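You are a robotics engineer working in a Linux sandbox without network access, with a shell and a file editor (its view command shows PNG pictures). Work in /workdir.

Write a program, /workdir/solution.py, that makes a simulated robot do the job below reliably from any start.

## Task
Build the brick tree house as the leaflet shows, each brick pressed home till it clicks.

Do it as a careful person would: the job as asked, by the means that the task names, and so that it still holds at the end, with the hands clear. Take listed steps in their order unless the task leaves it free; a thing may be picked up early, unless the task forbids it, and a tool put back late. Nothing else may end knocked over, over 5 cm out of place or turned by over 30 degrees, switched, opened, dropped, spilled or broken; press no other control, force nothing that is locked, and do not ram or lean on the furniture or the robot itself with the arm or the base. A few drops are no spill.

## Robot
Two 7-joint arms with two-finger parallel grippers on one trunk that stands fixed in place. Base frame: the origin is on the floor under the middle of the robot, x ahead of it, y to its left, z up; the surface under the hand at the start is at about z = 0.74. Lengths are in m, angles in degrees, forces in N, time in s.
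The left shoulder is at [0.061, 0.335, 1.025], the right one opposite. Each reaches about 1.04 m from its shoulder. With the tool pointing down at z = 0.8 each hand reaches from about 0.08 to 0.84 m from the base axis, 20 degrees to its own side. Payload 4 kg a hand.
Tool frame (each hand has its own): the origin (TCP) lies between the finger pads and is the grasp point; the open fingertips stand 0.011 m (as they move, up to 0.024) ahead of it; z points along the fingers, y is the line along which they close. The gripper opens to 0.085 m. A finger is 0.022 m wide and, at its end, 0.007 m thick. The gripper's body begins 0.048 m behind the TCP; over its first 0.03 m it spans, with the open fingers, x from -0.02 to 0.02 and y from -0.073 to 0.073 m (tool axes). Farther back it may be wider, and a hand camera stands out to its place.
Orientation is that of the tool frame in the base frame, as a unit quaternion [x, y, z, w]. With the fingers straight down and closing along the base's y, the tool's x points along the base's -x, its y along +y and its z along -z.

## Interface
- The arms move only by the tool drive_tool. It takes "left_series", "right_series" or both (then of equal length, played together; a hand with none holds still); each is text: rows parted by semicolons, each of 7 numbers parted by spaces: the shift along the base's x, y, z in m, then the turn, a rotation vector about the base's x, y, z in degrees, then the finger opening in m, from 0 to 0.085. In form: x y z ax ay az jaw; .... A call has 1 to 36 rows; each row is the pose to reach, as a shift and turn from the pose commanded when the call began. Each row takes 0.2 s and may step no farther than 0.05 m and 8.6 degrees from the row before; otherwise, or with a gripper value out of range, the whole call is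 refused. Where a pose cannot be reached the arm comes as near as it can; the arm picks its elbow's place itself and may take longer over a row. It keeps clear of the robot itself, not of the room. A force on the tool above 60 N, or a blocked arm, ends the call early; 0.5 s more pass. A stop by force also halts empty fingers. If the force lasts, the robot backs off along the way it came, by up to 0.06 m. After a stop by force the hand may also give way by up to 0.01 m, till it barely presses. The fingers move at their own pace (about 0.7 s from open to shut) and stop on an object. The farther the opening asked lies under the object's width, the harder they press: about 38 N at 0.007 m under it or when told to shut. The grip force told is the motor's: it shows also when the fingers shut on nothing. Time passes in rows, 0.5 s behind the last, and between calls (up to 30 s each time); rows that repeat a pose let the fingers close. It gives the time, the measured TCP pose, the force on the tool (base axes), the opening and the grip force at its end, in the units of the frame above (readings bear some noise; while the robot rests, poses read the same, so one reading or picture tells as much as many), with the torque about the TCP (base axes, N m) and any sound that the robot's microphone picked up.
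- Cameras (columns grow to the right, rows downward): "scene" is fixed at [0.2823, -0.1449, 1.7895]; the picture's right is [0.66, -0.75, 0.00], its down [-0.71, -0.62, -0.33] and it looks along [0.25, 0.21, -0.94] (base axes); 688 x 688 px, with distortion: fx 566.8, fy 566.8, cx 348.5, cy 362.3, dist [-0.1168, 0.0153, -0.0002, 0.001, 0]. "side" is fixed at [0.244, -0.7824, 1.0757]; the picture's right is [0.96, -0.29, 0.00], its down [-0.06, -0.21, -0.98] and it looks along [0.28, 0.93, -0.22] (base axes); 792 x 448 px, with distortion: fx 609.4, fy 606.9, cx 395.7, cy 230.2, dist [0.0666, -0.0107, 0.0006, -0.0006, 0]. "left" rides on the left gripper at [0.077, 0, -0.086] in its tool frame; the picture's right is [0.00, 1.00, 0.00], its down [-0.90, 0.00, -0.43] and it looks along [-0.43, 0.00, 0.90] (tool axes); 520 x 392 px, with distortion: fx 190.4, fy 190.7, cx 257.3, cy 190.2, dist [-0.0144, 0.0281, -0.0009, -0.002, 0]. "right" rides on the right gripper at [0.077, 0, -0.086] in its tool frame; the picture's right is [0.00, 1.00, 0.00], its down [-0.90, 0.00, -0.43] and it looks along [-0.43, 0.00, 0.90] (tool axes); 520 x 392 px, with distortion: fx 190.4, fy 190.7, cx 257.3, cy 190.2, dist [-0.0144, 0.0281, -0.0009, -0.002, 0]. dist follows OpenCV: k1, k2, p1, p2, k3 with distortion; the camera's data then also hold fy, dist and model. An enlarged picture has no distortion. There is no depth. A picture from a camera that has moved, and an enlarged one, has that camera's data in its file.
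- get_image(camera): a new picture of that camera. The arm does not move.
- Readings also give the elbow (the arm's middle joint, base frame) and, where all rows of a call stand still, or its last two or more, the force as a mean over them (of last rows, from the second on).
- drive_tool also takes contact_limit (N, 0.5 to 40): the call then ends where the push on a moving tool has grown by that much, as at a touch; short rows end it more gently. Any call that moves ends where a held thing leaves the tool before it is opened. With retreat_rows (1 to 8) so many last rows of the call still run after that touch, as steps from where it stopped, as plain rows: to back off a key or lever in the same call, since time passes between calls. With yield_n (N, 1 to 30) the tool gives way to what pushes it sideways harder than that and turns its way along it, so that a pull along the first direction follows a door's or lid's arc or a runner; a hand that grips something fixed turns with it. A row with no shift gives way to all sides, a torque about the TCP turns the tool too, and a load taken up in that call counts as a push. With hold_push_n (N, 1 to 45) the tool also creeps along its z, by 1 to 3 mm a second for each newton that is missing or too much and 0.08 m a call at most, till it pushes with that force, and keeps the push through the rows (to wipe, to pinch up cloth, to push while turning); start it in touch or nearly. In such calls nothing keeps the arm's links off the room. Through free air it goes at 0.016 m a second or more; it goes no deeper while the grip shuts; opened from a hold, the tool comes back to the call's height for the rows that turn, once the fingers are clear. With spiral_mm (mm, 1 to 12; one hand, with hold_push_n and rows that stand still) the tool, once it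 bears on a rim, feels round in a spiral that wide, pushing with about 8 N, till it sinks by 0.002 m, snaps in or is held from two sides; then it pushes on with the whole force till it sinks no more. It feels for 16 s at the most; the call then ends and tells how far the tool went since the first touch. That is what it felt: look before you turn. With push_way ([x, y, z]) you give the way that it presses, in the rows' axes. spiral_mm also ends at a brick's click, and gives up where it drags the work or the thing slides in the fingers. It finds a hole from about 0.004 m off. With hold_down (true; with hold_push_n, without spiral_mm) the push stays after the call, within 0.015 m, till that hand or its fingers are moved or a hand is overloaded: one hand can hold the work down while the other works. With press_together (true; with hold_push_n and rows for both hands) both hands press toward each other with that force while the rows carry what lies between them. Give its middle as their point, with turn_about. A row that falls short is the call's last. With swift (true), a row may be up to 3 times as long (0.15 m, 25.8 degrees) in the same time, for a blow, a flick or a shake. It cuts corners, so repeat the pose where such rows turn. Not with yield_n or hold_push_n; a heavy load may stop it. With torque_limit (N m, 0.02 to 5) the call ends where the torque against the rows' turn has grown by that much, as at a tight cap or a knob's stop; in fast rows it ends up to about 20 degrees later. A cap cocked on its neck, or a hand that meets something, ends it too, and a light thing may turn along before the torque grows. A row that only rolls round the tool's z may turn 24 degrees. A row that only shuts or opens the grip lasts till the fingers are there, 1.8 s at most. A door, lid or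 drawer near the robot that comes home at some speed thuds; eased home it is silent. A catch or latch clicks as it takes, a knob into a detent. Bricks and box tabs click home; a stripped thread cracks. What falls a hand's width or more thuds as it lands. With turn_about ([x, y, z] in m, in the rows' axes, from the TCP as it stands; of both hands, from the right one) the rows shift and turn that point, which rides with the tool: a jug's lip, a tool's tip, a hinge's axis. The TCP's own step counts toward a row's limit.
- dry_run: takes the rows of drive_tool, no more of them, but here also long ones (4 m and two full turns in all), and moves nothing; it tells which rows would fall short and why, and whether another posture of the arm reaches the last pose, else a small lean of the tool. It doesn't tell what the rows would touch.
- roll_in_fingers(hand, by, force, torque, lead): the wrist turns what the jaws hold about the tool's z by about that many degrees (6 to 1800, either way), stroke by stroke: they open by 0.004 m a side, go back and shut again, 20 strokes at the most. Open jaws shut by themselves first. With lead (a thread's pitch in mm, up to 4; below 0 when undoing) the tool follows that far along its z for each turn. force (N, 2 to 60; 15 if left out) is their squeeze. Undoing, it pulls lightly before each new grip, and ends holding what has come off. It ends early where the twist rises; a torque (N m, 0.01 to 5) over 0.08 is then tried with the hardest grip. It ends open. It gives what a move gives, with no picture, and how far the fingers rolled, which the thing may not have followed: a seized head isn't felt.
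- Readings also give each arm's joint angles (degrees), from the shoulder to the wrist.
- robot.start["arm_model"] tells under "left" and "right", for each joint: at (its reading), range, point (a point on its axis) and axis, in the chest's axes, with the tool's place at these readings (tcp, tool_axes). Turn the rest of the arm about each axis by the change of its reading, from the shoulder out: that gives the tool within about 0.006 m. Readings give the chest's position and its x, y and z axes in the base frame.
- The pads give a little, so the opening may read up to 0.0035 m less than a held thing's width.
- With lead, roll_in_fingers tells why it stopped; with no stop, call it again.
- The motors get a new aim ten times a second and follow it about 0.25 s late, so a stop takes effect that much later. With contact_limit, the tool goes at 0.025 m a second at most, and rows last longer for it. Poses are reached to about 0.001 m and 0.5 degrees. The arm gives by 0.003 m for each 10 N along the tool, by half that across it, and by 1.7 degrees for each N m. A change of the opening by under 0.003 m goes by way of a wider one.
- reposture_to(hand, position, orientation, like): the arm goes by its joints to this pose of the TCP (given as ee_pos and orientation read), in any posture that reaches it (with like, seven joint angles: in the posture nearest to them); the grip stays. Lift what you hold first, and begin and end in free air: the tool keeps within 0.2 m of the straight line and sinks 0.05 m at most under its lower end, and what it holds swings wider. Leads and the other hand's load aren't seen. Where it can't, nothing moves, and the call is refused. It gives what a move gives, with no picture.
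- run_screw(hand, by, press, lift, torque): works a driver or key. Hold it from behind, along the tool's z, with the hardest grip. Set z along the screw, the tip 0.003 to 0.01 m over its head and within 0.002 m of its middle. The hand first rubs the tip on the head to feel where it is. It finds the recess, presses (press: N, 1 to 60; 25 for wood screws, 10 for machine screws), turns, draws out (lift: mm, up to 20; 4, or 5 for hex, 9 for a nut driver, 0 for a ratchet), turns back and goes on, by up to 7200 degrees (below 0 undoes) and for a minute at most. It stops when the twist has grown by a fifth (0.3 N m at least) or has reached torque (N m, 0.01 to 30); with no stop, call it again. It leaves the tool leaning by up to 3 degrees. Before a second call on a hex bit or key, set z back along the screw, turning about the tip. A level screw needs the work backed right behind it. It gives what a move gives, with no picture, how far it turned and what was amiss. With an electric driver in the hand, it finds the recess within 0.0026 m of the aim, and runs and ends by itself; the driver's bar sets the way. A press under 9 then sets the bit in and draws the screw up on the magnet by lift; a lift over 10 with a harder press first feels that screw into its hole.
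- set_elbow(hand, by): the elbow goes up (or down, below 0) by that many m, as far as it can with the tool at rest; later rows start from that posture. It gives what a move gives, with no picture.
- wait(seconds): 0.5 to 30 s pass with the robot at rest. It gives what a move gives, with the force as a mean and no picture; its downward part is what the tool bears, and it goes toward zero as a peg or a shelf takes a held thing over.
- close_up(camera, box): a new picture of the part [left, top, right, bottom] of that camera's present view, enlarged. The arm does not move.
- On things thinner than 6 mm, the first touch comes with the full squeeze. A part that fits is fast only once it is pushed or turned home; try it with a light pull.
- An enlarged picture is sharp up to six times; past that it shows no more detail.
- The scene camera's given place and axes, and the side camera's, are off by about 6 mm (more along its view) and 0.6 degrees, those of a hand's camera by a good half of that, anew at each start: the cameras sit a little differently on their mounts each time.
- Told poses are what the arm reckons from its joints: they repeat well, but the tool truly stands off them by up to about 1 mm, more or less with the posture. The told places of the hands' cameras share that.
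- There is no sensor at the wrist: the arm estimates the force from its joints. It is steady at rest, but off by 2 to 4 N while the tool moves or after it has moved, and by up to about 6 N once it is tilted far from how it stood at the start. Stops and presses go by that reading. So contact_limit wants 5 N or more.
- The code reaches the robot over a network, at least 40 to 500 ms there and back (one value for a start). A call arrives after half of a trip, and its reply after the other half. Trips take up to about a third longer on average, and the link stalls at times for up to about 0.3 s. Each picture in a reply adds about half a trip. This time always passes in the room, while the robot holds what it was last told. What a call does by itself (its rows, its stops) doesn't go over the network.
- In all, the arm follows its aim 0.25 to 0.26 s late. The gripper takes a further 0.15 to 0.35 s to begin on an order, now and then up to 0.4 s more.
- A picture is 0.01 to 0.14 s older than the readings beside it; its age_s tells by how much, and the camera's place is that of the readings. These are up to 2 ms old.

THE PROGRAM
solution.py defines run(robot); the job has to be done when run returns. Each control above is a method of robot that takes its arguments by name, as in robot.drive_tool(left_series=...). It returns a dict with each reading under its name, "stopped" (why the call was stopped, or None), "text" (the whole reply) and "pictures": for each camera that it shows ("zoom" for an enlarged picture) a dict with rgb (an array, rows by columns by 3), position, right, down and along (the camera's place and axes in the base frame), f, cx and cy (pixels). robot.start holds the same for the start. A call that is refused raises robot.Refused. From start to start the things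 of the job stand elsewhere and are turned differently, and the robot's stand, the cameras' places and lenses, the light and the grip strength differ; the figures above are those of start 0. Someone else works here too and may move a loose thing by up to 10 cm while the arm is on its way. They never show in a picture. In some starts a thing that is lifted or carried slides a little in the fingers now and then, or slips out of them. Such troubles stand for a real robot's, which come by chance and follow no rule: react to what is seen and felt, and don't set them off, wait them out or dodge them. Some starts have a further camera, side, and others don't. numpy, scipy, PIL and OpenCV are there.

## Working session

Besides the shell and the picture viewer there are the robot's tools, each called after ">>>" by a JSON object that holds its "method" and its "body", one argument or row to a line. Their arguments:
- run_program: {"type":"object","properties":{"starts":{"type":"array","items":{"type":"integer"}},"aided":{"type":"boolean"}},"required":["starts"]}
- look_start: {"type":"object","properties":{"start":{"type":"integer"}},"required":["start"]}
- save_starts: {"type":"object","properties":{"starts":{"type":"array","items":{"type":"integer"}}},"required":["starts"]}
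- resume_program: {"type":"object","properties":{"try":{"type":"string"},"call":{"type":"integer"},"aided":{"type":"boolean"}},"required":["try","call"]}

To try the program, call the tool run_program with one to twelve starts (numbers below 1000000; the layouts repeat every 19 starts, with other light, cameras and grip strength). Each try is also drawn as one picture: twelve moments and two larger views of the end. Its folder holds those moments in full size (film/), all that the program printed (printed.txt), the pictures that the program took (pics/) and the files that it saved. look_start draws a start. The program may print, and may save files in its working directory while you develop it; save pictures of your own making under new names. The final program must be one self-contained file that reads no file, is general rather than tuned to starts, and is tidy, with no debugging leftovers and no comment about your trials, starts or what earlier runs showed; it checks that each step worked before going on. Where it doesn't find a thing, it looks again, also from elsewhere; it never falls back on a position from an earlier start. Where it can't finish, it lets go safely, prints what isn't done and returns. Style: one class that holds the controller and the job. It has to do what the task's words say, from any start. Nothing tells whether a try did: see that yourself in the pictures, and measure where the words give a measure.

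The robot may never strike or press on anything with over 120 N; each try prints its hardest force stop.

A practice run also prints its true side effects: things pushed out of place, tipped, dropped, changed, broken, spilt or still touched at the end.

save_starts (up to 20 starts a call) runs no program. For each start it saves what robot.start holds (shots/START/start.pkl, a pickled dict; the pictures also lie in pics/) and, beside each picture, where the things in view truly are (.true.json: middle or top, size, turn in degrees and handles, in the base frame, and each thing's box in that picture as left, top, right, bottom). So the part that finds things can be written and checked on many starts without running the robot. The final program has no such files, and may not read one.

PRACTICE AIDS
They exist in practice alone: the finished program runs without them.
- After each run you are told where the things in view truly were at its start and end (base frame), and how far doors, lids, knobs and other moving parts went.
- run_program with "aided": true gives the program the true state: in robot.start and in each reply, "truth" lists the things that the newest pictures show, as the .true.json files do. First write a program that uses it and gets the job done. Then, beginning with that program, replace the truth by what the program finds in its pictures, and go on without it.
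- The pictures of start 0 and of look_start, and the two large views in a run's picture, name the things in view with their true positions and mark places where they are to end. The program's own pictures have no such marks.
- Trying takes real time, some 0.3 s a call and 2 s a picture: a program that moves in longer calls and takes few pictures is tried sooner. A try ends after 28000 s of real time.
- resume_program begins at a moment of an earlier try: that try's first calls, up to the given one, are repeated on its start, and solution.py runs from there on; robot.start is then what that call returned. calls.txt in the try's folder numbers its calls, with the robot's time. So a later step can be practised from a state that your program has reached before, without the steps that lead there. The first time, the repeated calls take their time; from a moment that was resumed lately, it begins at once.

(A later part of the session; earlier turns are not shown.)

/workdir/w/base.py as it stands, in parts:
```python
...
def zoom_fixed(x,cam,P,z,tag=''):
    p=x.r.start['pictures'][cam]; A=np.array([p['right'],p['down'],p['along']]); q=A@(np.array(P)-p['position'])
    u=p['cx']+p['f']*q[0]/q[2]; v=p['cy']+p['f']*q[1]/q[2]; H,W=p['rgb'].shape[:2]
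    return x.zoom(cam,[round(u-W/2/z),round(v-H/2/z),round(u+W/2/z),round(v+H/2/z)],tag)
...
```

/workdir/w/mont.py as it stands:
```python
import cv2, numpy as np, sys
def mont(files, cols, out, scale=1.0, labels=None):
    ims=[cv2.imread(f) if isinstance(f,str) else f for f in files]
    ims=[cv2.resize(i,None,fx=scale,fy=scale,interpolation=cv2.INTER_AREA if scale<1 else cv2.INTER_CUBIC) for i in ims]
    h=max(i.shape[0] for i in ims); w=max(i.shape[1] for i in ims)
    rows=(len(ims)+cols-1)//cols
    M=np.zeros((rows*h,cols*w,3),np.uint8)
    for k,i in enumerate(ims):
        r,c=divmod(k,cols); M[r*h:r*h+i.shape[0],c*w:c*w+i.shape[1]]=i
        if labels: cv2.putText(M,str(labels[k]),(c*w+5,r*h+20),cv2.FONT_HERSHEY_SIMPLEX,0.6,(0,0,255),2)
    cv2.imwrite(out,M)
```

View /workdir/w/m1.png

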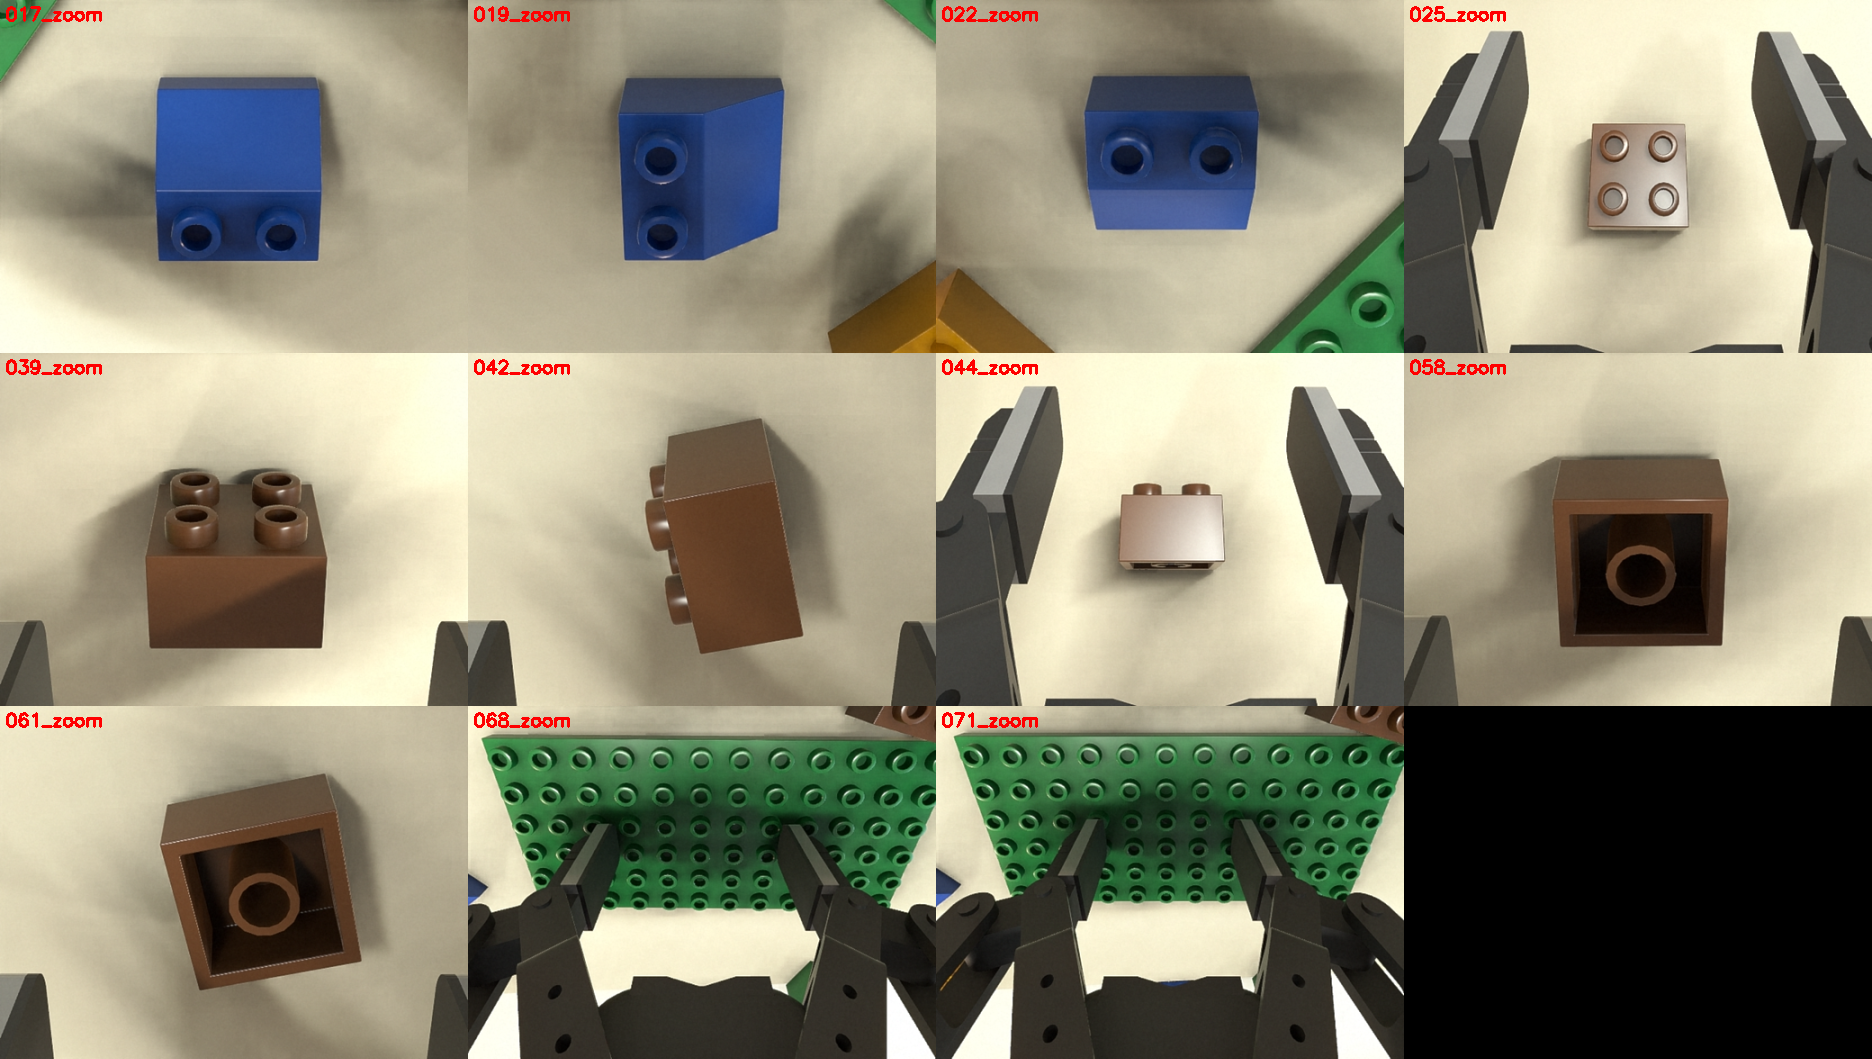

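View /workdir/w/m2.png

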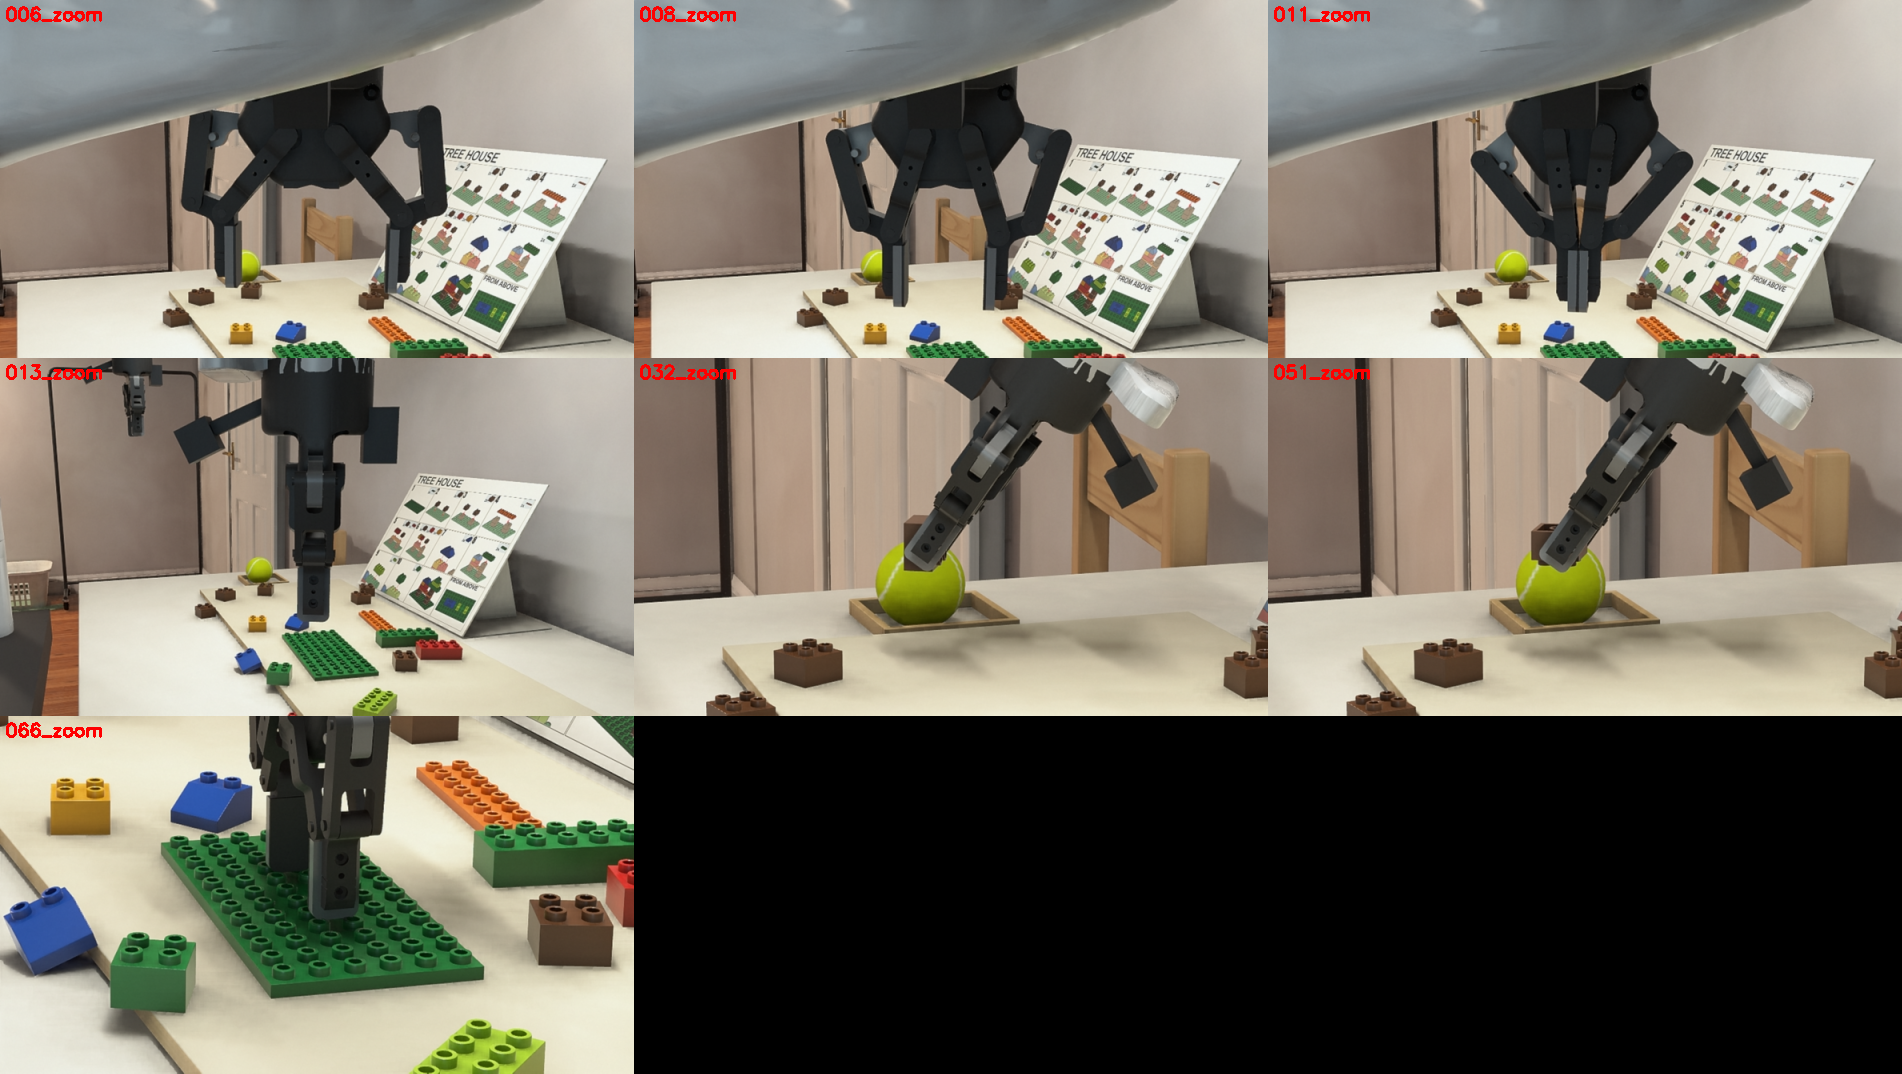

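```bash
cd /workdir; cat > w/p1_geometry.py <<'E'
"""Build the brick tree house of the leaflet with two arms and their hand cameras.

Poses are 4 x 4 matrices. A part's own frame has its origin in the middle of its underside,
x along its length (a slope falls toward +x) and z along its studs.
"""
from functools import lru_cache
from itertools import product
from types import SimpleNamespace

import cv2
import numpy as np
from scipy.optimize import least_squares
from scipy.spatial.transform import Rotation

# ---------------------------------------------------------------- the bricks and the leaflet

PITCH, PLAY = 0.016, 0.0002
BRICK, PLATE, SLOPE_LIP = 0.0192, 0.0064, 0.0048
STUD_HEIGHT, STUD_RADIUS, STUD_BORE = 0.0044, 0.0047, 0.0031
WALL, TUBE_RADII = 0.0031, (0.0049, 0.0065)

# kind: colour, studs along, studs across, height
KINDS = {
    "base plate": ("green", 12, 6, PLATE),
    "brown 2x2": ("brown", 2, 2, BRICK),
    "orange 2x8": ("orange", 8, 2, PLATE),
    "red 2x4": ("red", 4, 2, BRICK),
    "red 2x2": ("red", 2, 2, BRICK),
    "yellow 2x2": ("yellow", 2, 2, BRICK),
    "blue slope": ("blue", 2, 2, BRICK),
    "green 2x6": ("green", 6, 2, BRICK),
    "light green 2x4": ("light green", 4, 2, BRICK),
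    "green 2x2": ("green", 2, 2, BRICK),
}

# The leaflet's steps 2 to 10. All parts stand on the base plate's two middle rows.
# kind, first stud column (of 0 to 11), bricks beneath, plates beneath, turn
LEAFLET = [
    ("brown 2x2", 2, 0, 1, 0), ("brown 2x2", 8, 0, 1, 0),
    ("brown 2x2", 2, 1, 1, 0), ("brown 2x2", 8, 1, 1, 0),
    ("orange 2x8", 2, 2, 1, 0),
    ("red 2x4", 2, 2, 2, 0), ("brown 2x2", 8, 2, 2, 0),
    ("yellow 2x2", 2, 3, 2, 0), ("red 2x2", 4, 3, 2, 0), ("brown 2x2", 8, 3, 2, 0),
    ("blue slope", 2, 4, 2, 180), ("blue slope", 4, 4, 2, 0),
    ("green 2x6", 6, 4, 2, 0),
    ("light green 2x4", 7, 5, 2, 0),
    ("green 2x2", 8, 6, 2, 0),
]


# ---------------------------------------------------------------- poses and shapes

def pose(place=(0, 0, 0), turn=(0, 0, 0)):
    """A pose from a position and a rotation matrix or a rotation vector in degrees."""
    result = np.eye(4)
    turn = np.asarray(turn, float)
    result[:3, :3] = turn if turn.ndim == 2 else Rotation.from_rotvec(turn, degrees=True).as_matrix()
    result[:3, 3] = place
    return result


def inverse(frame):
    return pose(-frame[:3, :3].T @ frame[:3, 3], frame[:3, :3].T)


def apply(frame, points):
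    return np.asarray(points) @ frame[:3, :3].T + frame[:3, 3]


def turn_of(frame):
    return Rotation.from_matrix(frame[:3, :3]).as_rotvec(degrees=True)


def shifted(frame, shift):
    return pose(frame[:3, 3] + shift, frame[:3, :3])


def length(vector):
    return float(np.linalg.norm(vector))


def unit(vectors):
    vectors = np.asarray(vectors, float)
    return vectors / np.maximum(np.linalg.norm(vectors, axis=-1, keepdims=True), 1e-12)


def angle_between(a, b):
    return float(np.degrees(np.arccos(np.clip(unit(a) @ unit(b), -1, 1))))


def wrapped(degrees):
    return (degrees + 180) % 360 - 180


def box_corners(low, high):
    return np.array(list(product(*zip(low, high))), float)


def box_planes(low, high):
    """The planes (normal, offset) of a box; inside is where normal . point < offset."""
    return np.c_[np.r_[np.eye(3), -np.eye(3)], np.r_[high, np.negative(low)]]


@lru_cache(None)
def shape(kind):
    """The solid of a kind of part, with points along all the edges that a camera can see of it."""
    colour, columns, rows, height = KINDS[kind]
    x, y = (columns * PITCH - PLAY) / 2, (rows * PITCH - PLAY) / 2
    sloped = kind == "blue slope"
    profile = [(-x, 0), (x, 0)] + ([(x, SLOPE_LIP), (0, height)] if sloped else [(x, height)]) + [(-x, height)]
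    profile = np.array([(a, 0, b) for a, b in profile])
    studs = np.array([((i - (columns - 1) / 2) * PITCH, (j - (rows - 1) / 2) * PITCH)
                      for i in range(1 if sloped else columns) for j in range(rows)])
    up, across = np.array([0, 0, 1.0]), np.array([0, 1.0, 0])
    samples = []

    def line(a, b, first, second, role):
        count = max(2, round(length(b - a) / 0.002))
        for share in (np.arange(count) + 0.5) / count:
            samples.append(np.r_[a + share * (b - a), unit(b - a), first, second, role])

    def circle(centre, radius, face, role, walled=False):
        for angle in np.radians(np.arange(15, 360, 30)):
            out = np.array([np.cos(angle), np.sin(angle), 0])
            samples.append(np.r_[centre + radius * out, np.cross(up, out), face, out if walled else face, role])

    normals = unit(np.cross(across, np.roll(profile, -1, 0) - profile))
    for i, corner in enumerate(profile):
        line(corner - y * across, corner + y * across, normals[i - 1], normals[i], 0)
        for side in (-across, across):
            line(corner + y * side, profile[(i + 1) % len(profile)] + y * side, normals[i], side, 0)
    for stud in studs:
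        circle(np.r_[stud, height + STUD_HEIGHT], STUD_RADIUS, up, 1, walled=True)
        circle(np.r_[stud, height + STUD_HEIGHT], STUD_BORE, up, 1)
        circle(np.r_[stud, height], STUD_RADIUS, up, 2, walled=True)
    if rows == 2:
        rim = np.array([(-1, -1, 0), (1, -1, 0), (1, 1, 0), (-1, 1, 0)]) * (x - WALL, y - WALL, 0)
        for i in range(4):
            line(rim[i - 1], rim[i], -up, -up, 1)
        for i, radius in product(range(columns - 1), TUBE_RADII):
            circle(np.array([(i + 1 - columns / 2) * PITCH, 0, 0]), radius, -up, 1)
    samples = np.array(samples)
    body = np.r_[profile - y * across, profile + y * across]
    tops = samples[(samples[:, 12] == 1) & (samples[:, 2] > height) & (samples[:, 11] == 0), :3]
    return SimpleNamespace(
        colour=colour, half=np.array([x, y, height / 2]), height=height, sloped=sloped, studs=studs,
        centre=np.array([0, 0, height / 2]), body=body, outline=np.r_[body, tops],
        planes=np.r_[np.c_[normals, (normals * profile).sum(1)], [(0, 1, 0, y), (0, -1, 0, y)]],
        points=samples[:, :3], tangents=samples[:, 3:6], faces=(samples[:, 6:9], samples[:, 9:12]),
        on_body=samples[:, 12] == 0, concave=samples[:, 12] == 2)


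def slot(step):
    """Where a step of the leaflet puts its part, in the base plate's frame."""
    kind, column, bricks, plates, turn = LEAFLET[step]
    return pose(((column + KINDS[kind][1] / 2 - 6) * PITCH, 0, bricks * BRICK + plates * PLATE), (0, 0, turn))


def assembly(steps):
    """The base plate and the parts of so many steps, as (kind, pose in the base plate's frame)."""
    return [("base plate", np.eye(4))] + [(LEAFLET[i][0], slot(i)) for i in range(steps)]


def fingertip(opening):
    """How far the fingertips stand ahead of the TCP; they swing on links as they close."""
    return 0.024 - 0.057 + np.sqrt(0.057 ** 2 - (opening / 2 - 0.0063) ** 2)


def hand_boxes(opening):
    """Boxes (low, high) in the tool frame that hold the fingers, the gripper and its camera."""
    tip, half = fingertip(opening), opening / 2
    finger = [((-0.011, half, tip - 0.004), (0.011, half + 0.007, tip)),
              ((-0.011, half, tip - 0.038), (0.011, half + 0.013, tip - 0.004)),
              ((-0.018, half - 0.002, tip - 0.056), (0.018, half + 0.029, tip - 0.038)),
              ((-0.020, 0.0, -0.095), (0.020, max(0.062, half + 0.031), tip - 0.056))]
    mirrored = [((a[0], -b[1], a[2]), (b[0], -a[1], b[2])) for a, b in finger]
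    return finger + mirrored + [((-0.056, -0.045, -0.200), (0.040, 0.045, -0.080)),
                                ((0.040, -0.016, -0.135), (0.098, 0.016, -0.080)),
                                ((0.040, -0.050, -0.200), (0.085, 0.050, -0.135))]
E
cat > w/p2_fit.py <<'E'


# ---------------------------------------------------------------- fitting shapes to pictures

def make_view(picture, correction, blockers=()):
    """A picture without distortion, with its camera's pose and the solids that hide things in it."""
    rgb = picture["rgb"].astype(np.float32)
    told = pose(picture["position"], np.c_[picture["right"], picture["down"], picture["along"]])
    told[:3, :3] = Rotation.from_matrix(told[:3, :3]).as_matrix()
    return SimpleNamespace(rgb=rgb, told=told, camera=told @ correction, f=picture["f"],
                           centre=np.array([picture["cx"], picture["cy"]]), size=np.array(rgb.shape[1::-1]),
                           blockers=list(blockers), blurred={})


def project(view, points):
    local = apply(inverse(view.camera), points)
    return view.f * local[..., :2] / np.maximum(local[..., 2:], 1e-3) + view.centre


def unproject(view, pixels, height):
    """The points at a height that are seen at these pixels."""
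    pixels = np.asarray(pixels, float)
    rays = np.concatenate([(pixels - view.centre) / view.f, np.ones(pixels.shape[:-1] + (1,))], -1)
    rays = rays @ view.camera[:3, :3].T
    return view.camera[:3, 3] + rays * (height - view.camera[2, 3]) / np.minimum(rays[..., 2:], -1e-3)


def in_picture(view, pixels, margin=2):
    return ((pixels > margin) & (pixels < view.size - 1 - margin)).all(-1)


def pixels_per_metre(view, point):
    return view.f / max(apply(inverse(view.camera), point)[2], 0.02)


def behind_solid(eye, points, planes, shrink):
    """Which of the points are hidden from the eye by a convex solid."""
    room = planes[:, 3] - shrink - planes[:, :3] @ eye
    rate = (points - eye) @ planes[:, :3].T
    share = room / np.where(np.abs(rate) < 1e-12, 1e-12, rate)
    enter = np.where(rate < 0, share, 0).max(1)
    return enter < np.where(rate >= 0, share, 1).min(1).clip(max=1)


def behind_studs(eye, points, solid):
    """Which of the points (in a part's frame, as the eye) are hidden by its studs."""
    rays = eye - points
    rise = np.where(np.abs(rays[:, 2]) < 1e-9, 1e-9, rays[:, 2])
    span = np.sort([(solid.height + z - points[:, 2]) / rise for z in (0, STUD_HEIGHT - 0.0002)], 0).clip(0, 1)
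    to_stud = solid.studs[None] - points[:, None, :2]
    nearest = (to_stud * rays[:, None, :2]).sum(2) / (rays[:, :2] ** 2).sum(1)[:, None].clip(1e-12)
    nearest = nearest.clip(span[0][:, None], span[1][:, None])
    miss = ((to_stud - nearest[..., None] * rays[:, None, :2]) ** 2).sum(2).min(1)
    return (span[1] > span[0]) & (miss < (STUD_RADIUS - 0.0003) ** 2)


def seen_edges(view, parts, frame, blockers=()):
    """The edge points of a group of parts that the camera sees, in the group's frame."""
    eye = apply(inverse(frame), view.camera[:3, 3])
    found = []
    for kind, place in parts:
        solid, local_eye = shape(kind), apply(inverse(place), eye)
        rays = unit(local_eye - solid.points)
        first, second = ((rays * normals).sum(1) for normals in solid.faces)
        keep = np.where(solid.concave, np.minimum(first, second) > 0.15, np.maximum(first, second) > 0.03)
        rim = keep & solid.on_body if len(solid.studs) > 16 else keep.copy()
        keep[rim] = ~behind_studs(local_eye, solid.points[rim], solid)
        found.append(np.c_[apply(place, solid.points[keep]), solid.tangents[keep] @ place[:3, :3].T,
                           solid.on_body[keep]])
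    found = np.concatenate(found)
    found = found[in_picture(view, project(view, apply(frame, found[:, :3])))]
    solids = [(shape(kind).planes, frame @ place, 0.0003) for kind, place in parts]
    for planes, place, shrink in solids + list(blockers) + view.blockers:
        back = inverse(place)
        found = found[~behind_solid(apply(back, view.camera[:3, 3]), apply(back @ frame, found[:, :3]), planes, shrink)]
    return SimpleNamespace(points=found[:, :3], tangents=found[:, 3:6], on_body=found[:, 6] > 0)


def edge_pixels(view, edges, frame):
    """Where edge points fall in the picture, and the edges' normals there."""
    pixels = project(view, apply(frame, edges.points))
    along = unit(project(view, apply(frame, edges.points + 1e-4 * edges.tangents)) - pixels)
    return pixels, along[:, ::-1] * (1, -1)


def edge_profiles(view, pixels, normals, reach, step):
    """The strength of colour change across each edge point, at offsets up to reach."""
    if step not in view.blurred:
        view.blurred[step] = cv2.GaussianBlur(16 * np.sqrt(view.rgb + 8), (0, 0), 0.75 * step)
    count = int(np.ceil(reach / step)) + 2
    offsets = np.arange(-count, count + 1) * step
    grid = (pixels[:, None] + normals[:, None] * offsets[None, :, None]).astype(np.float32)
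    sideways = (normals[:, None, ::-1] * (step, -step)).astype(np.float32)
    values = sum(cv2.remap(view.blurred[step], grid + k * sideways, None, cv2.INTER_LINEAR,
                           borderMode=cv2.BORDER_REPLICATE) for k in (-1, 0, 1)) / 3
    return offsets[1:-1], np.linalg.norm(values[:, 2:] - values[:, :-2], axis=2)


def edge_matches(view, pixels, normals, spread):
    """For each edge point the offset of the likeliest edge in the picture, and that edge's weight."""
    step = max(1, int(spread / 2))
    offsets, strength = edge_profiles(view, pixels, normals, 2.5 * spread, step)
    before, here, after = strength[:, :-2], strength[:, 1:-1], strength[:, 2:]
    exact = offsets[1:-1] + step * 0.5 * (after - before) / np.maximum(2 * here - before - after, 1e-6)
    weight = ((here >= before) & (here > after)) * here ** 2 / (here ** 2 + 100)
    best = (weight * np.sqrt(here) * np.exp(-0.5 * (exact / spread).clip(-9, 9) ** 2)).argmax(1)
    rows = np.arange(len(pixels))
    return np.where(weight[rows, best] > 0, exact[rows, best], 0), weight[rows, best]


def best_shift(view, edges, frame, reach):
    """Slide a pose across the line of sight, by up to reach, to where its edges lie on the picture's."""
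    scale = pixels_per_metre(view, frame[:3, 3])
    step = max(1, round(0.0006 * scale))
    image = cv2.GaussianBlur(16 * np.sqrt(view.rgb + 8), (0, 0), 0.9 * step)
    slopes = [cv2.Sobel(image, cv2.CV_32F, *order, scale=step / 4) for order in ((1, 0), (0, 1))]
    pixels, normals = edge_pixels(view, edges, frame)
    pick = slice(None, None, max(1, len(pixels) // 500))
    pixels, normals, weight = pixels[pick], normals[pick], np.where(edges.on_body[pick], 1, 0.5)
    span = np.arange(-round(reach * scale / step), round(reach * scale / step) + 1) * step
    shifts = np.array(list(product(span, span)))
    grid = (pixels[:, None] + shifts[None]).astype(np.float32)
    change = sum(cv2.remap(slope, grid, None, cv2.INTER_NEAREST) * normals[:, k, None, None]
                 for k, slope in enumerate(slopes))
    strength = np.linalg.norm(change, axis=2)
    shift = shifts[(weight @ (strength / (strength + 25))).argmax()]
    return shifted(frame, view.camera[:3, :2] @ shift / scale)


def fit(view, parts, frame, slack, spreads, blockers=(), search=0.0):
    """Move a group of parts from a first pose till its edges lie on those of the picture.

    slack tells how far the first pose may be off along (m) and about (degrees) its own axes;
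    spreads are the shrinking distances (m) within which an edge is looked for.
    """
    first, stiffness = frame, np.diag(1 / np.r_[slack[:3], np.radians(slack[3:])] ** 2)
    result = SimpleNamespace(pose=frame, score=0.0, count=0)
    edges = seen_edges(view, parts, frame, blockers)
    if len(edges.points) < 20:
        return result
    if search:
        frame = best_shift(view, edges, frame, search)
    scale = pixels_per_metre(view, apply(frame, edges.points.mean(0)))
    for index, spread in enumerate(spreads):
        if index == len(spreads) // 2 or index == len(spreads) - 1:
            edges = seen_edges(view, parts, frame, blockers)
            if len(edges.points) < 20:
                return result
        spread = max(spread * scale, 0.7)
        pixels, normals = edge_pixels(view, edges, frame)
        offsets, weight = edge_matches(view, pixels, normals, spread)
        weight = weight * np.where(edges.on_body, 1, 0.4)
        to_camera = inverse(view.camera) @ frame
        local = apply(to_camera, edges.points)
        pull = np.c_[normals, -(normals * local[:, :2]).sum(1) / local[:, 2]] * view.f / local[:, 2:]
        pull = pull @ to_camera[:3, :3]
        jacobian = np.c_[pull, np.cross(edges.points, pull)]
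        so_far = inverse(first) @ frame
        so_far, move = np.r_[so_far[:3, 3], np.radians(turn_of(so_far))], np.zeros(6)
        for _ in range(4):
            robust = weight / (1 + ((offsets - jacobian @ move) / (0.6 * spread)) ** 2) / (1.5 * spread) ** 2
            move = np.linalg.solve((jacobian.T * robust) @ jacobian + stiffness,
                                   jacobian.T @ (robust * offsets) - stiffness @ so_far)
        frame = frame @ pose(move[:3], np.degrees(move[3:]))
    tolerance = max(0.0003 * scale, 0.6)
    offsets, weight = edge_matches(view, *edge_pixels(view, edges, frame), tolerance)
    merit = weight * np.exp(-0.5 * (offsets / tolerance) ** 2)
    score = np.average(merit, weights=np.where(edges.on_body, 1, 0.4))
    return SimpleNamespace(pose=frame, score=float(score), count=len(merit))
E
cat > w/dev.py <<'E'
import sys,pickle,time,json,glob
sys.path.insert(0,'/workdir/w')
from mont import mont
def load(*names):
    g={}
    exec(compile(''.join(open(f'/workdir/w/{n}.py').read() for n in names),'parts','exec'),g)
    return g
NAMES={'green base plate':'base plate','brown two-by-two brick':'brown 2x2','orange two-by-eight building plate':'orange 2x8','red two-by-four brick':'red 2x4','red two-by-two brick':'red 2x2','yellow two-by-two brick':'yellow 2x2','blue two-by-two sloped brick':'blue slope','green two-by-six brick':'green 2x6','light green two-by-four brick':'light green 2x4','green two-by-two brick':'green 2x2'}
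def draw(g,view,items,k=2,img=None):
    import cv2,numpy as np
    im=img if img is not None else cv2.resize(view.rgb.astype(np.uint8)[...,::-1],None,fx=k,fy=k,interpolation=cv2.INTER_CUBIC)
    for parts,T,*rest in items:
        e=g['seen_edges'](view,parts,T,rest[0] if rest else ())
        for p,b in zip(g['project'](view,g['apply'](T,e.points)),e.on_body):
            cv2.circle(im,tuple(np.round(((p+0.5)*k-0.5)*16).astype(int)),10,(255,0,255) if b else (255,255,0),-1,cv2.LINE_AA,4)
    return im
E
cat > w/t1.py <<'E'
from dev import *
g=load('p1_geometry','p2_fit'); globals().update(g)
np.set_printoptions(precision=2,suppress=True,linewidth=200)
L3=pickle.load(open('/workdir/runs/003_start0/log.pkl','rb')); L5=pickle.load(open('/workdir/runs/005_start0/log.pkl','rb'))
Z=lambda L,t:[r['pictures']['zoom'] for tag,c,r in L if tag==t and 'zoom' in r['pictures'] and c=='left']
cases=[(p,'base plate',pose((0.593,0.019,0.751),(0,0,-95))) for p in Z(L3,'base')]
cases+=[(p,'brown 2x2',pose((0.615,0.409,0.751),(0,0,-118))) for p in Z(L3,'brown')]
cases+=[(p,'blue slope',pose((0.597,0.162,0.751),(0,0,-147))) for p in Z(L5,'slope')]
f=Z(L5,'flipped')
cases+=[(p,'brown 2x2',pose((0.612,0.411,0.767),(0,0,-28))@pose(turn=(0,90,0))@pose((0,0,-0.0118))) for p in f[:2]]
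cases+=[(p,'brown 2x2',pose((0.608,0.414,0.763),(0,0,-28))@pose(turn=(0,180,0))@pose((0,0,-0.0118))) for p in f[2:]]
ims=[];out=[]
for p,k,T in cases:
    v=make_view(p,np.eye(4)); t=time.time()
    r=fit(v,[(k,np.eye(4))],T,(.01,.01,.01,5,5,5),(.002,.0015,.001,.0007,.0005,.0003,.0003),search=0.007)
    print(k,(r.pose[:3,3]-T[:3,3])*1000,turn_of(r.pose@inverse(T)),round(r.score,2),r.count,round(time.time()-t,2))
    c=project(v,apply(r.pose,(0,0,0.01))).astype(int)*2
    im=draw(g,v,[([(k,np.eye(4))],r.pose)]); ims.append(im[max(0,c[1]-280):c[1]+280,max(0,c[0]-260):c[0]+260]); out.append((p,k,r.pose))
mont([ims[i] for i in (1,2,4,5,7,8,9,10)],4,'/workdir/w/m1.png',0.9)
pickle.dump(out,open('/workdir/w/geo.pkl','wb'))
E
cd w; python3 t1.py
```

```text
base plate [-0.67 -4.5   2.86] [-0.37 -0.28  0.01] 0.65 2256 0.12
base plate [-0.87 -4.45  2.84] [-0.06 -0.21  0.02] 0.81 1318 0.06
brown 2x2 [-1.95 -3.04  1.12] [-0.5   0.12 -0.43] 0.81 212 0.02
brown 2x2 [-2.14 -2.61  1.45] [-0.68  0.26 -0.3 ] 0.81 214 0.01
blue slope [-3.05 -1.67  2.04] [-1.3   1.63 -0.02] 0.78 164 0.02
blue slope [ 0.73 -3.53  2.35] [-0.36  0.41 -0.11] 0.78 170 0.02
blue slope [ 2.04 -0.18  2.63] [-1.    1.76 -0.08] 0.76 178 0.02
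brown 2x2 [ 1.65 -2.99  1.62] [ 0.01 -0.07 -0.27] 0.86 205 0.02
brown 2x2 [-2.05 -2.33  1.42] [-0.88  0.5  -0.05] 0.89 113 0.02
brown 2x2 [ 1.62 -3.24  1.4 ] [-0.06 -0.12  0.09] 0.84 176 0.02
brown 2x2 [-2.3  -2.46  1.22] [-1.02  0.66  0.27] 0.9 176 0.02
```

View /workdir/w/m1.png

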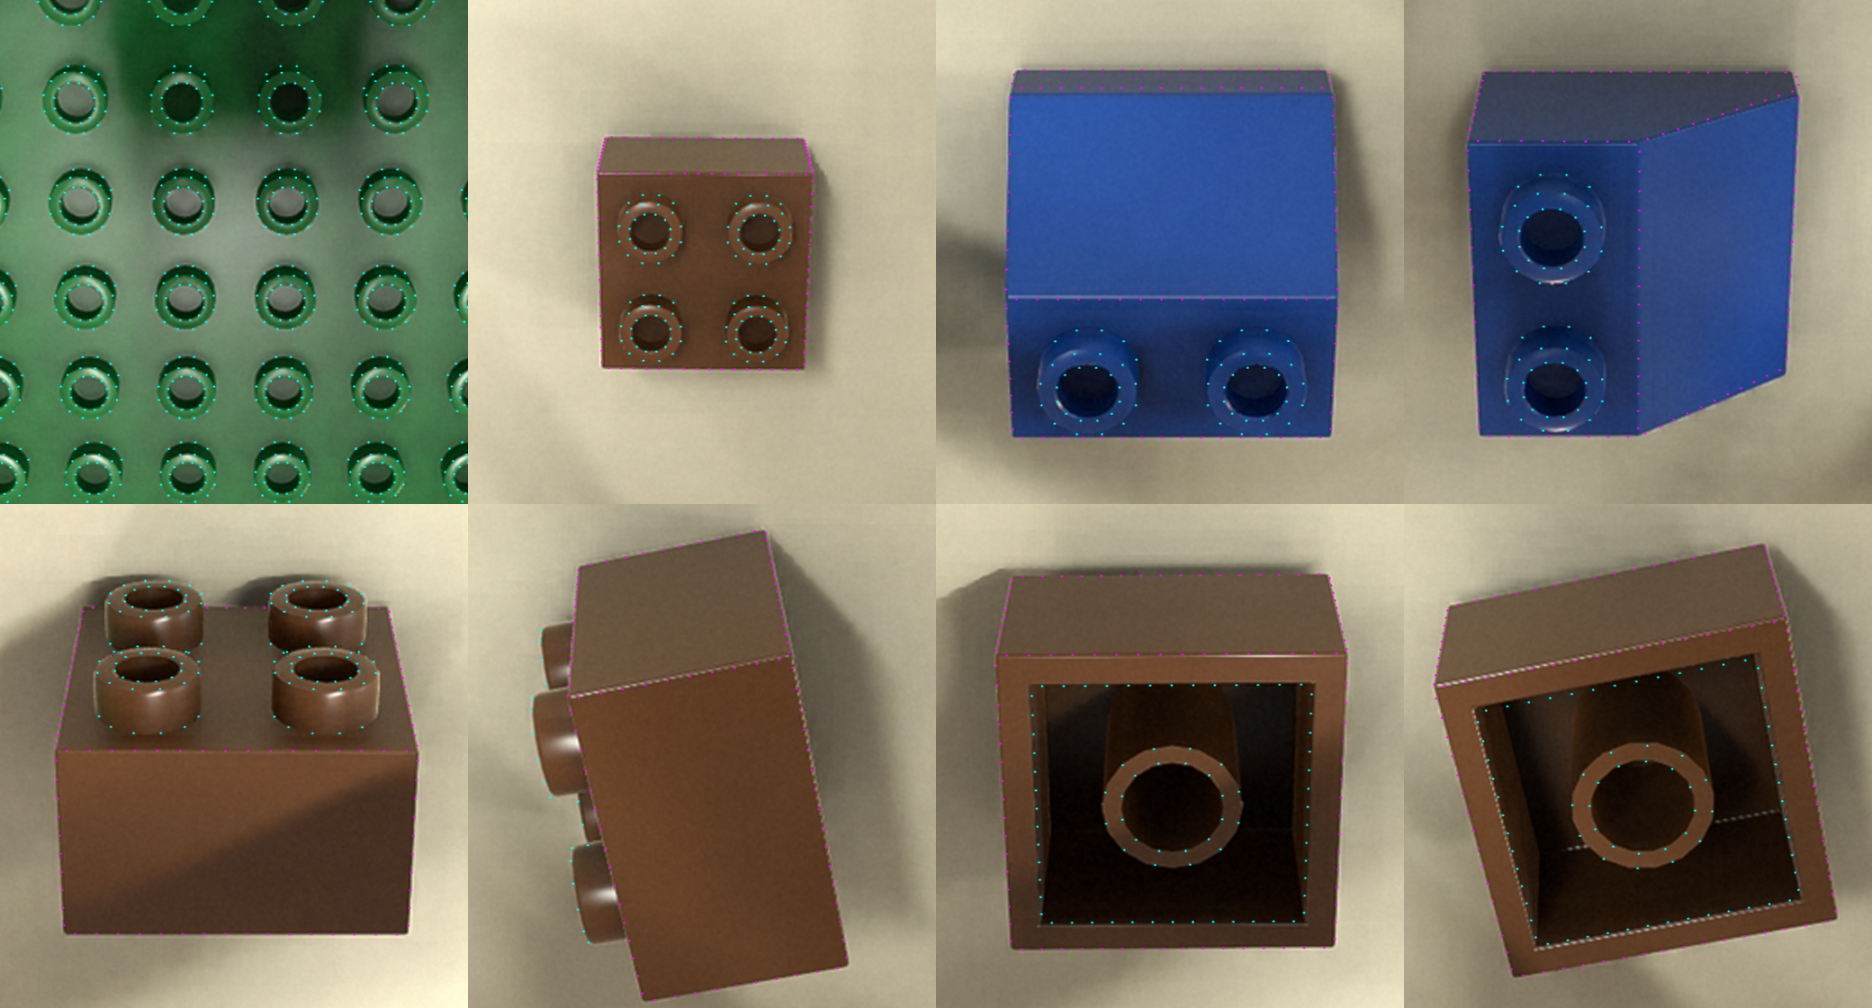

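```bash
cd /workdir/w; cat > t2.py <<'E'
from dev import *
g=load('p1_geometry','p2_fit'); import numpy as np
np.set_printoptions(precision=2,suppress=True,linewidth=200)
C=pickle.load(open('geo.pkl','rb')); V=[g['make_view'](p,np.eye(4)) for p,k,T in C]
def total():
    g['shape'].cache_clear()
    for k in g['KINDS']:
        c,a,b,h=g['KINDS'][k]; g['KINDS'][k]=(c,a,b,g['PLATE'] if a>=8 else g['BRICK'])
    R=[g['fit'](v,[(k,np.eye(4))],T,(.01,.01,.01,5,5,5),(.0007,.0005,.0003,.0002,.0002)) for v,(p,k,T) in zip(V,C)]
    return np.mean([r.score for r in R]),R
for rep in range(2):
  for name,vals in [('SLOPE_LIP',np.arange(4.4,7.3,.3)),('WALL',np.arange(2.2,3.3,.15)),('STUD_HEIGHT',np.arange(3.8,5.1,.15)),('STUD_RADIUS',np.arange(4.3,5.0,.1)),('STUD_BORE',np.arange(2.7,3.4,.1)),('PLAY',np.arange(-.2,.7,.1)),('PLATE',np.arange(5.6,7.7,.3)),('BRICK',np.arange(18.6,19.9,.2))]:
    s=[]
    for v in vals: g[name]=v/1000; s.append(total()[0])
    g[name]=vals[int(np.argmax(s))]/1000
    if rep: print(name,round(g[name]*1000,2),np.array(s)*100)
for r,(p,k,T) in zip(total()[1],C): print(k,r.pose[:3,3]*1000,g['angle_between'](r.pose[:3,2],(0,0,1)),round(r.score,2))
E
python3 t2.py
```

```text
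SLOPE_LIP 7.1 [82.45 82.76 83.22 83.63 84.2  84.6  84.97 85.06 85.28 85.34]
WALL 2.95 [83.78 84.34 84.65 84.99 85.31 85.34 85.08 84.75]
STUD_HEIGHT 4.25 [84.01 84.72 84.94 85.34 85.08 83.75 82.91 82.32 81.84]
STUD_RADIUS 4.6 [82.35 83.4  84.42 85.34 85.23 84.19 83.27 82.25]
STUD_BORE 2.9 [83.51 84.52 85.34 84.56 83.57 82.34 81.05]
PLAY 0.5 [82.06 82.77 83.34 83.86 84.32 84.7  85.26 85.34 85.31]
PLATE 7.7 [85.33 85.33 85.33 85.33 85.33 85.33 85.33 85.34]
BRICK 19.2 [82.45 83.94 85.23 85.34 85.01 84.12 83.45]
base plate [592.32  14.34 753.09] 0.570461026716845 0.7
base plate [592.1   14.32 753.16] 0.39381253241548175 0.86
brown 2x2 [612.75 405.36 754.09] 0.26197200603514303 0.83
brown 2x2 [612.62 405.84 753.79] 0.29124844055432664 0.85
blue slope [593.58 160.06 754.55] 0.5000420646182684 0.89
blue slope [598.21 158.19 754.15] 0.16602759359900535 0.87
blue slope [600.08 162.49 754.19] 0.2078054821199216 0.86
brown 2x2 [603.76 413.27 769.66] 89.78229904563385 0.89
brown 2x2 [599.21 413.74 769.55] 90.18244168413743 0.89
brown 2x2 [610.23 410.44 777.42] 179.90083480637708 0.85
brown 2x2 [605.32 411.05 777.19] 178.83914922525292 0.91
```

```bash
cd /workdir/w; python3 - <<'E'
s=open('p1_geometry.py').read()
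s=s.replace("0.016, 0.0002","0.016, 0.0004").replace("0.0192, 0.0064, 0.0048","0.0192, 0.0064, 0.0066").replace("0.0044, 0.0047, 0.0031","0.0042, 0.0046, 0.0029").replace("WALL, TUBE_RADII = 0.0031","WALL, TUBE_RADII = 0.0029")
open('p1_geometry.py','w').write(s)
E
cat > p4_arm.py <<'E'


# ---------------------------------------------------------------- the arms

SIDES = {"left": 1, "right": -1}
SHOULDER = np.array([0.061, 0.335, 1.025])
UPPER_ARM, FOREARM, WRIST_TO_TCP = 0.421, 0.314, 0.310
ELBOW_OUT = 15
DOWN = np.diag([1.0, -1.0, -1.0])


def shoulder(hand):
    return SHOULDER * (1, SIDES[hand], 1)


def tool_pose(place, yaw, lean=(0, 0, 0)):
    """The tool pointing down with its x axis (the camera's side) toward yaw, then tipped by lean."""
    return pose(place, lean) @ pose(turn=(0, 0, yaw)) @ pose(turn=DOWN)


def posture(hand, tool, elbow=None):
    """How the arm stands at a tool pose, with the elbow where it is told or else up and a little out.

    The yaw is counted on from the forearm's heading, so that turning from one yaw to
    another never runs through the wrist's end stop.
    """
    wrist = apply(tool, (0, 0, -WRIST_TO_TCP))
    stretch = length(wrist - shoulder(hand))
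    if elbow is None:
        way = unit(wrist - shoulder(hand))
        along = min((UPPER_ARM ** 2 - FOREARM ** 2 + stretch ** 2) / (2 * stretch), UPPER_ARM)
        up = Rotation.from_rotvec(-SIDES[hand] * ELBOW_OUT * way, degrees=True).apply(unit((0, 0, 1) - way[2] * way))
        elbow = shoulder(hand) + along * way + np.sqrt(UPPER_ARM ** 2 - along ** 2) * up
    lean = unit(np.cross((0, 0, -1), tool[:3, 2])) * angle_between((0, 0, -1), tool[:3, 2])
    forearm, side = apply(pose(turn=-lean), [wrist - elbow, tool[:3, 0]])
    heading = np.degrees(np.arctan2(forearm[1], forearm[0]))
    twist = wrapped(np.degrees(np.arctan2(side[1], side[0])) - heading)
    return SimpleNamespace(stretch=stretch, bend=angle_between(wrist - elbow, tool[:3, 2]),
                           twist=twist, yaw=heading + twist, lean=lean)


def reaches(hand, tool, spare=0.0):
    arm = posture(hand, tool)
    return 0.33 < arm.stretch < 0.722 - spare and 15 < arm.bend < 108 and abs(arm.twist) < 150
E
cat > collect.py <<'E'


import pickle
class X:
    def __init__(s, robot):
        s.robot, s.now = robot, robot.start
        s.jaw = {h: 0.085 for h in SIDES}; s.log = []
        s.lens = {h: robot.start['pictures'][h] for h in SIDES}
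        s.mount = {h: inverse(s.tool(h)) @ make_view(s.lens[h], np.eye(4)).told for h in SIDES}
        s.truth = {}
        for t in robot.start.get('truth', []): s.truth[(t['name'], tuple(t['centre']))] = t
    def tool(s, h):
        return pose(s.now[h + '_ee_pos'], Rotation.from_quat(s.now[h + '_orientation']).as_matrix())
    def move(s, h, *goals, jaw=None, hold=1, step=0.045, **kw):
        if jaw is not None: s.jaw[h] = jaw
        first = s.tool(h); a = posture(h, first, np.array(s.now[h + '_elbow']))
        state = np.r_[first[:3, 3], a.yaw, a.lean]; path = []
        for g in goals:
            b = posture(h, g); end = np.r_[g[:3, 3], b.yaw, b.lean]; d = end - state
            n = int(max(1, np.ceil(length(d[:3]) / step), np.ceil(length(d[3:]) / 7.5)))
            path += [tool_pose(v[:3], v[3], v[4:]) for v in np.linspace(state, end, n + 1)[1:]]; state = end
        path += [path[-1]] * hold
        while path:
            rows, path = path[:22], path[22:]
            text = ';'.join(' '.join('%.5f' % v for v in np.r_[p[:3, 3] - first[:3, 3], turn_of(p @ inverse(first)), s.jaw[h]]) for p in rows)
            s.now = s.robot.drive_tool(**{h + '_series': text}, **kw); first = rows[-1]
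            if s.now['stopped']: break
        e = s.tool(h); b = posture(h, e); a = posture(h, e, np.array(s.now[h + '_elbow']))
        extra = [l for l in s.now['text'].split('\n') if 'reach' in l or 'heard' in l or 'felt' in l]
        s.moves.append((h, e, s.now[h + '_joint angles'], s.now[h + '_elbow']))
        err = length(e[:3, 3] - goals[-1][:3, 3])
        if (err > 0.003 and not kw) or extra: print(h, 'err %.1f' % (err * 1000), s.now[h + '_joint angles'], 'twist %.0f/%.0f' % (a.twist, b.twist), extra)
    moves = []
    def look(s, h, point, span, tag):
        lens = s.lens[h]; local = apply(inverse(s.tool(h) @ s.mount[h]), point)
        size = np.array(lens['rgb'].shape[1::-1])
        half = size / 2 / np.clip(size[1] * local[2] / lens['f'] / span, 1.05, 6)
        mid = np.clip(lens['f'] * local[:2] / local[2] + (lens['cx'], lens['cy']), half, size - half)
        r = s.robot.close_up(camera=h, box=[round(float(v), 1) for v in np.r_[mid - half, mid + half]])
        for t in r.get('truth', []): s.truth[(t['name'], tuple(t['centre']))] = t
        s.log.append(dict(tag=tag, hand=h, pic=r['pictures']['zoom'], tool=s.tool(h), jaw=s.now[h + '_grip_width'], truth=r.get('truth'), point=point))
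        return r
    def save(s):
        pickle.dump(dict(log=s.log, truth=list(s.truth.values()), moves=s.moves), open('log.pkl', 'wb'))
def park(h): return tool_pose((0.36, 0.50 * SIDES[h], 1.02), -100 * SIDES[h])
E
cat > exp3.py <<'E'

def run(robot):
    x = X(robot); rng = np.random.default_rng(int(robot.start['left_ee_pos'][0] * 1e4))
    for h in SIDES:
        x.move(h, park(h), jaw=0.045)
        x.look(h, apply(x.tool(h), (0, 0, 0.003)), 0.065, 'pads')
    for h, ys in (('right', (-0.17, 0.05)), ('left', (0.50, 0.27))):
        for y in ys:
            x.move(h, tool_pose((0.57, y, 1.0), -125 * SIDES[h] if y != 0.5 else -110), jaw=0.085)
            for X_ in (0.53, 0.76): x.look(h, (X_, y, 0.755), 0.32, 'survey')
        x.move(h, park(h))
    T = list(x.truth.values())
    pick = [t for t in T if t['tilt'] or 'base' in t['name']]; rest = [t for t in T if t not in pick]
    pick += [rest[i] for i in rng.permutation(len(rest))[:4]]
    pick.sort(key=lambda t: t['centre'][1])
    last = None
    for t in pick:
        c = np.array(t['centre']); h = 'left' if c[1] > 0.0 else 'right'
        if last and last != h: x.move(last, park(last))
        last = h
        for k in range(200):
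            out = unit(np.r_[c[:2] - shoulder(h)[:2], 0]); lean = np.cross((0, 0, -1), out) * (k // 8) * 4
            g = tool_pose(c, rng.uniform(-180, 180), lean) @ pose((0, 0, -0.085))
            if reaches(h, g): break
        x.move(h, g, jaw=0.06)
        x.look(h, c, 0.22 if 'base' in t['name'] else 0.15, 'close')
    x.save()
E
cat p1_geometry.py p2_fit.py p4_arm.py collect.py exp3.py > ../solution.py
```

```text
(no output)
```

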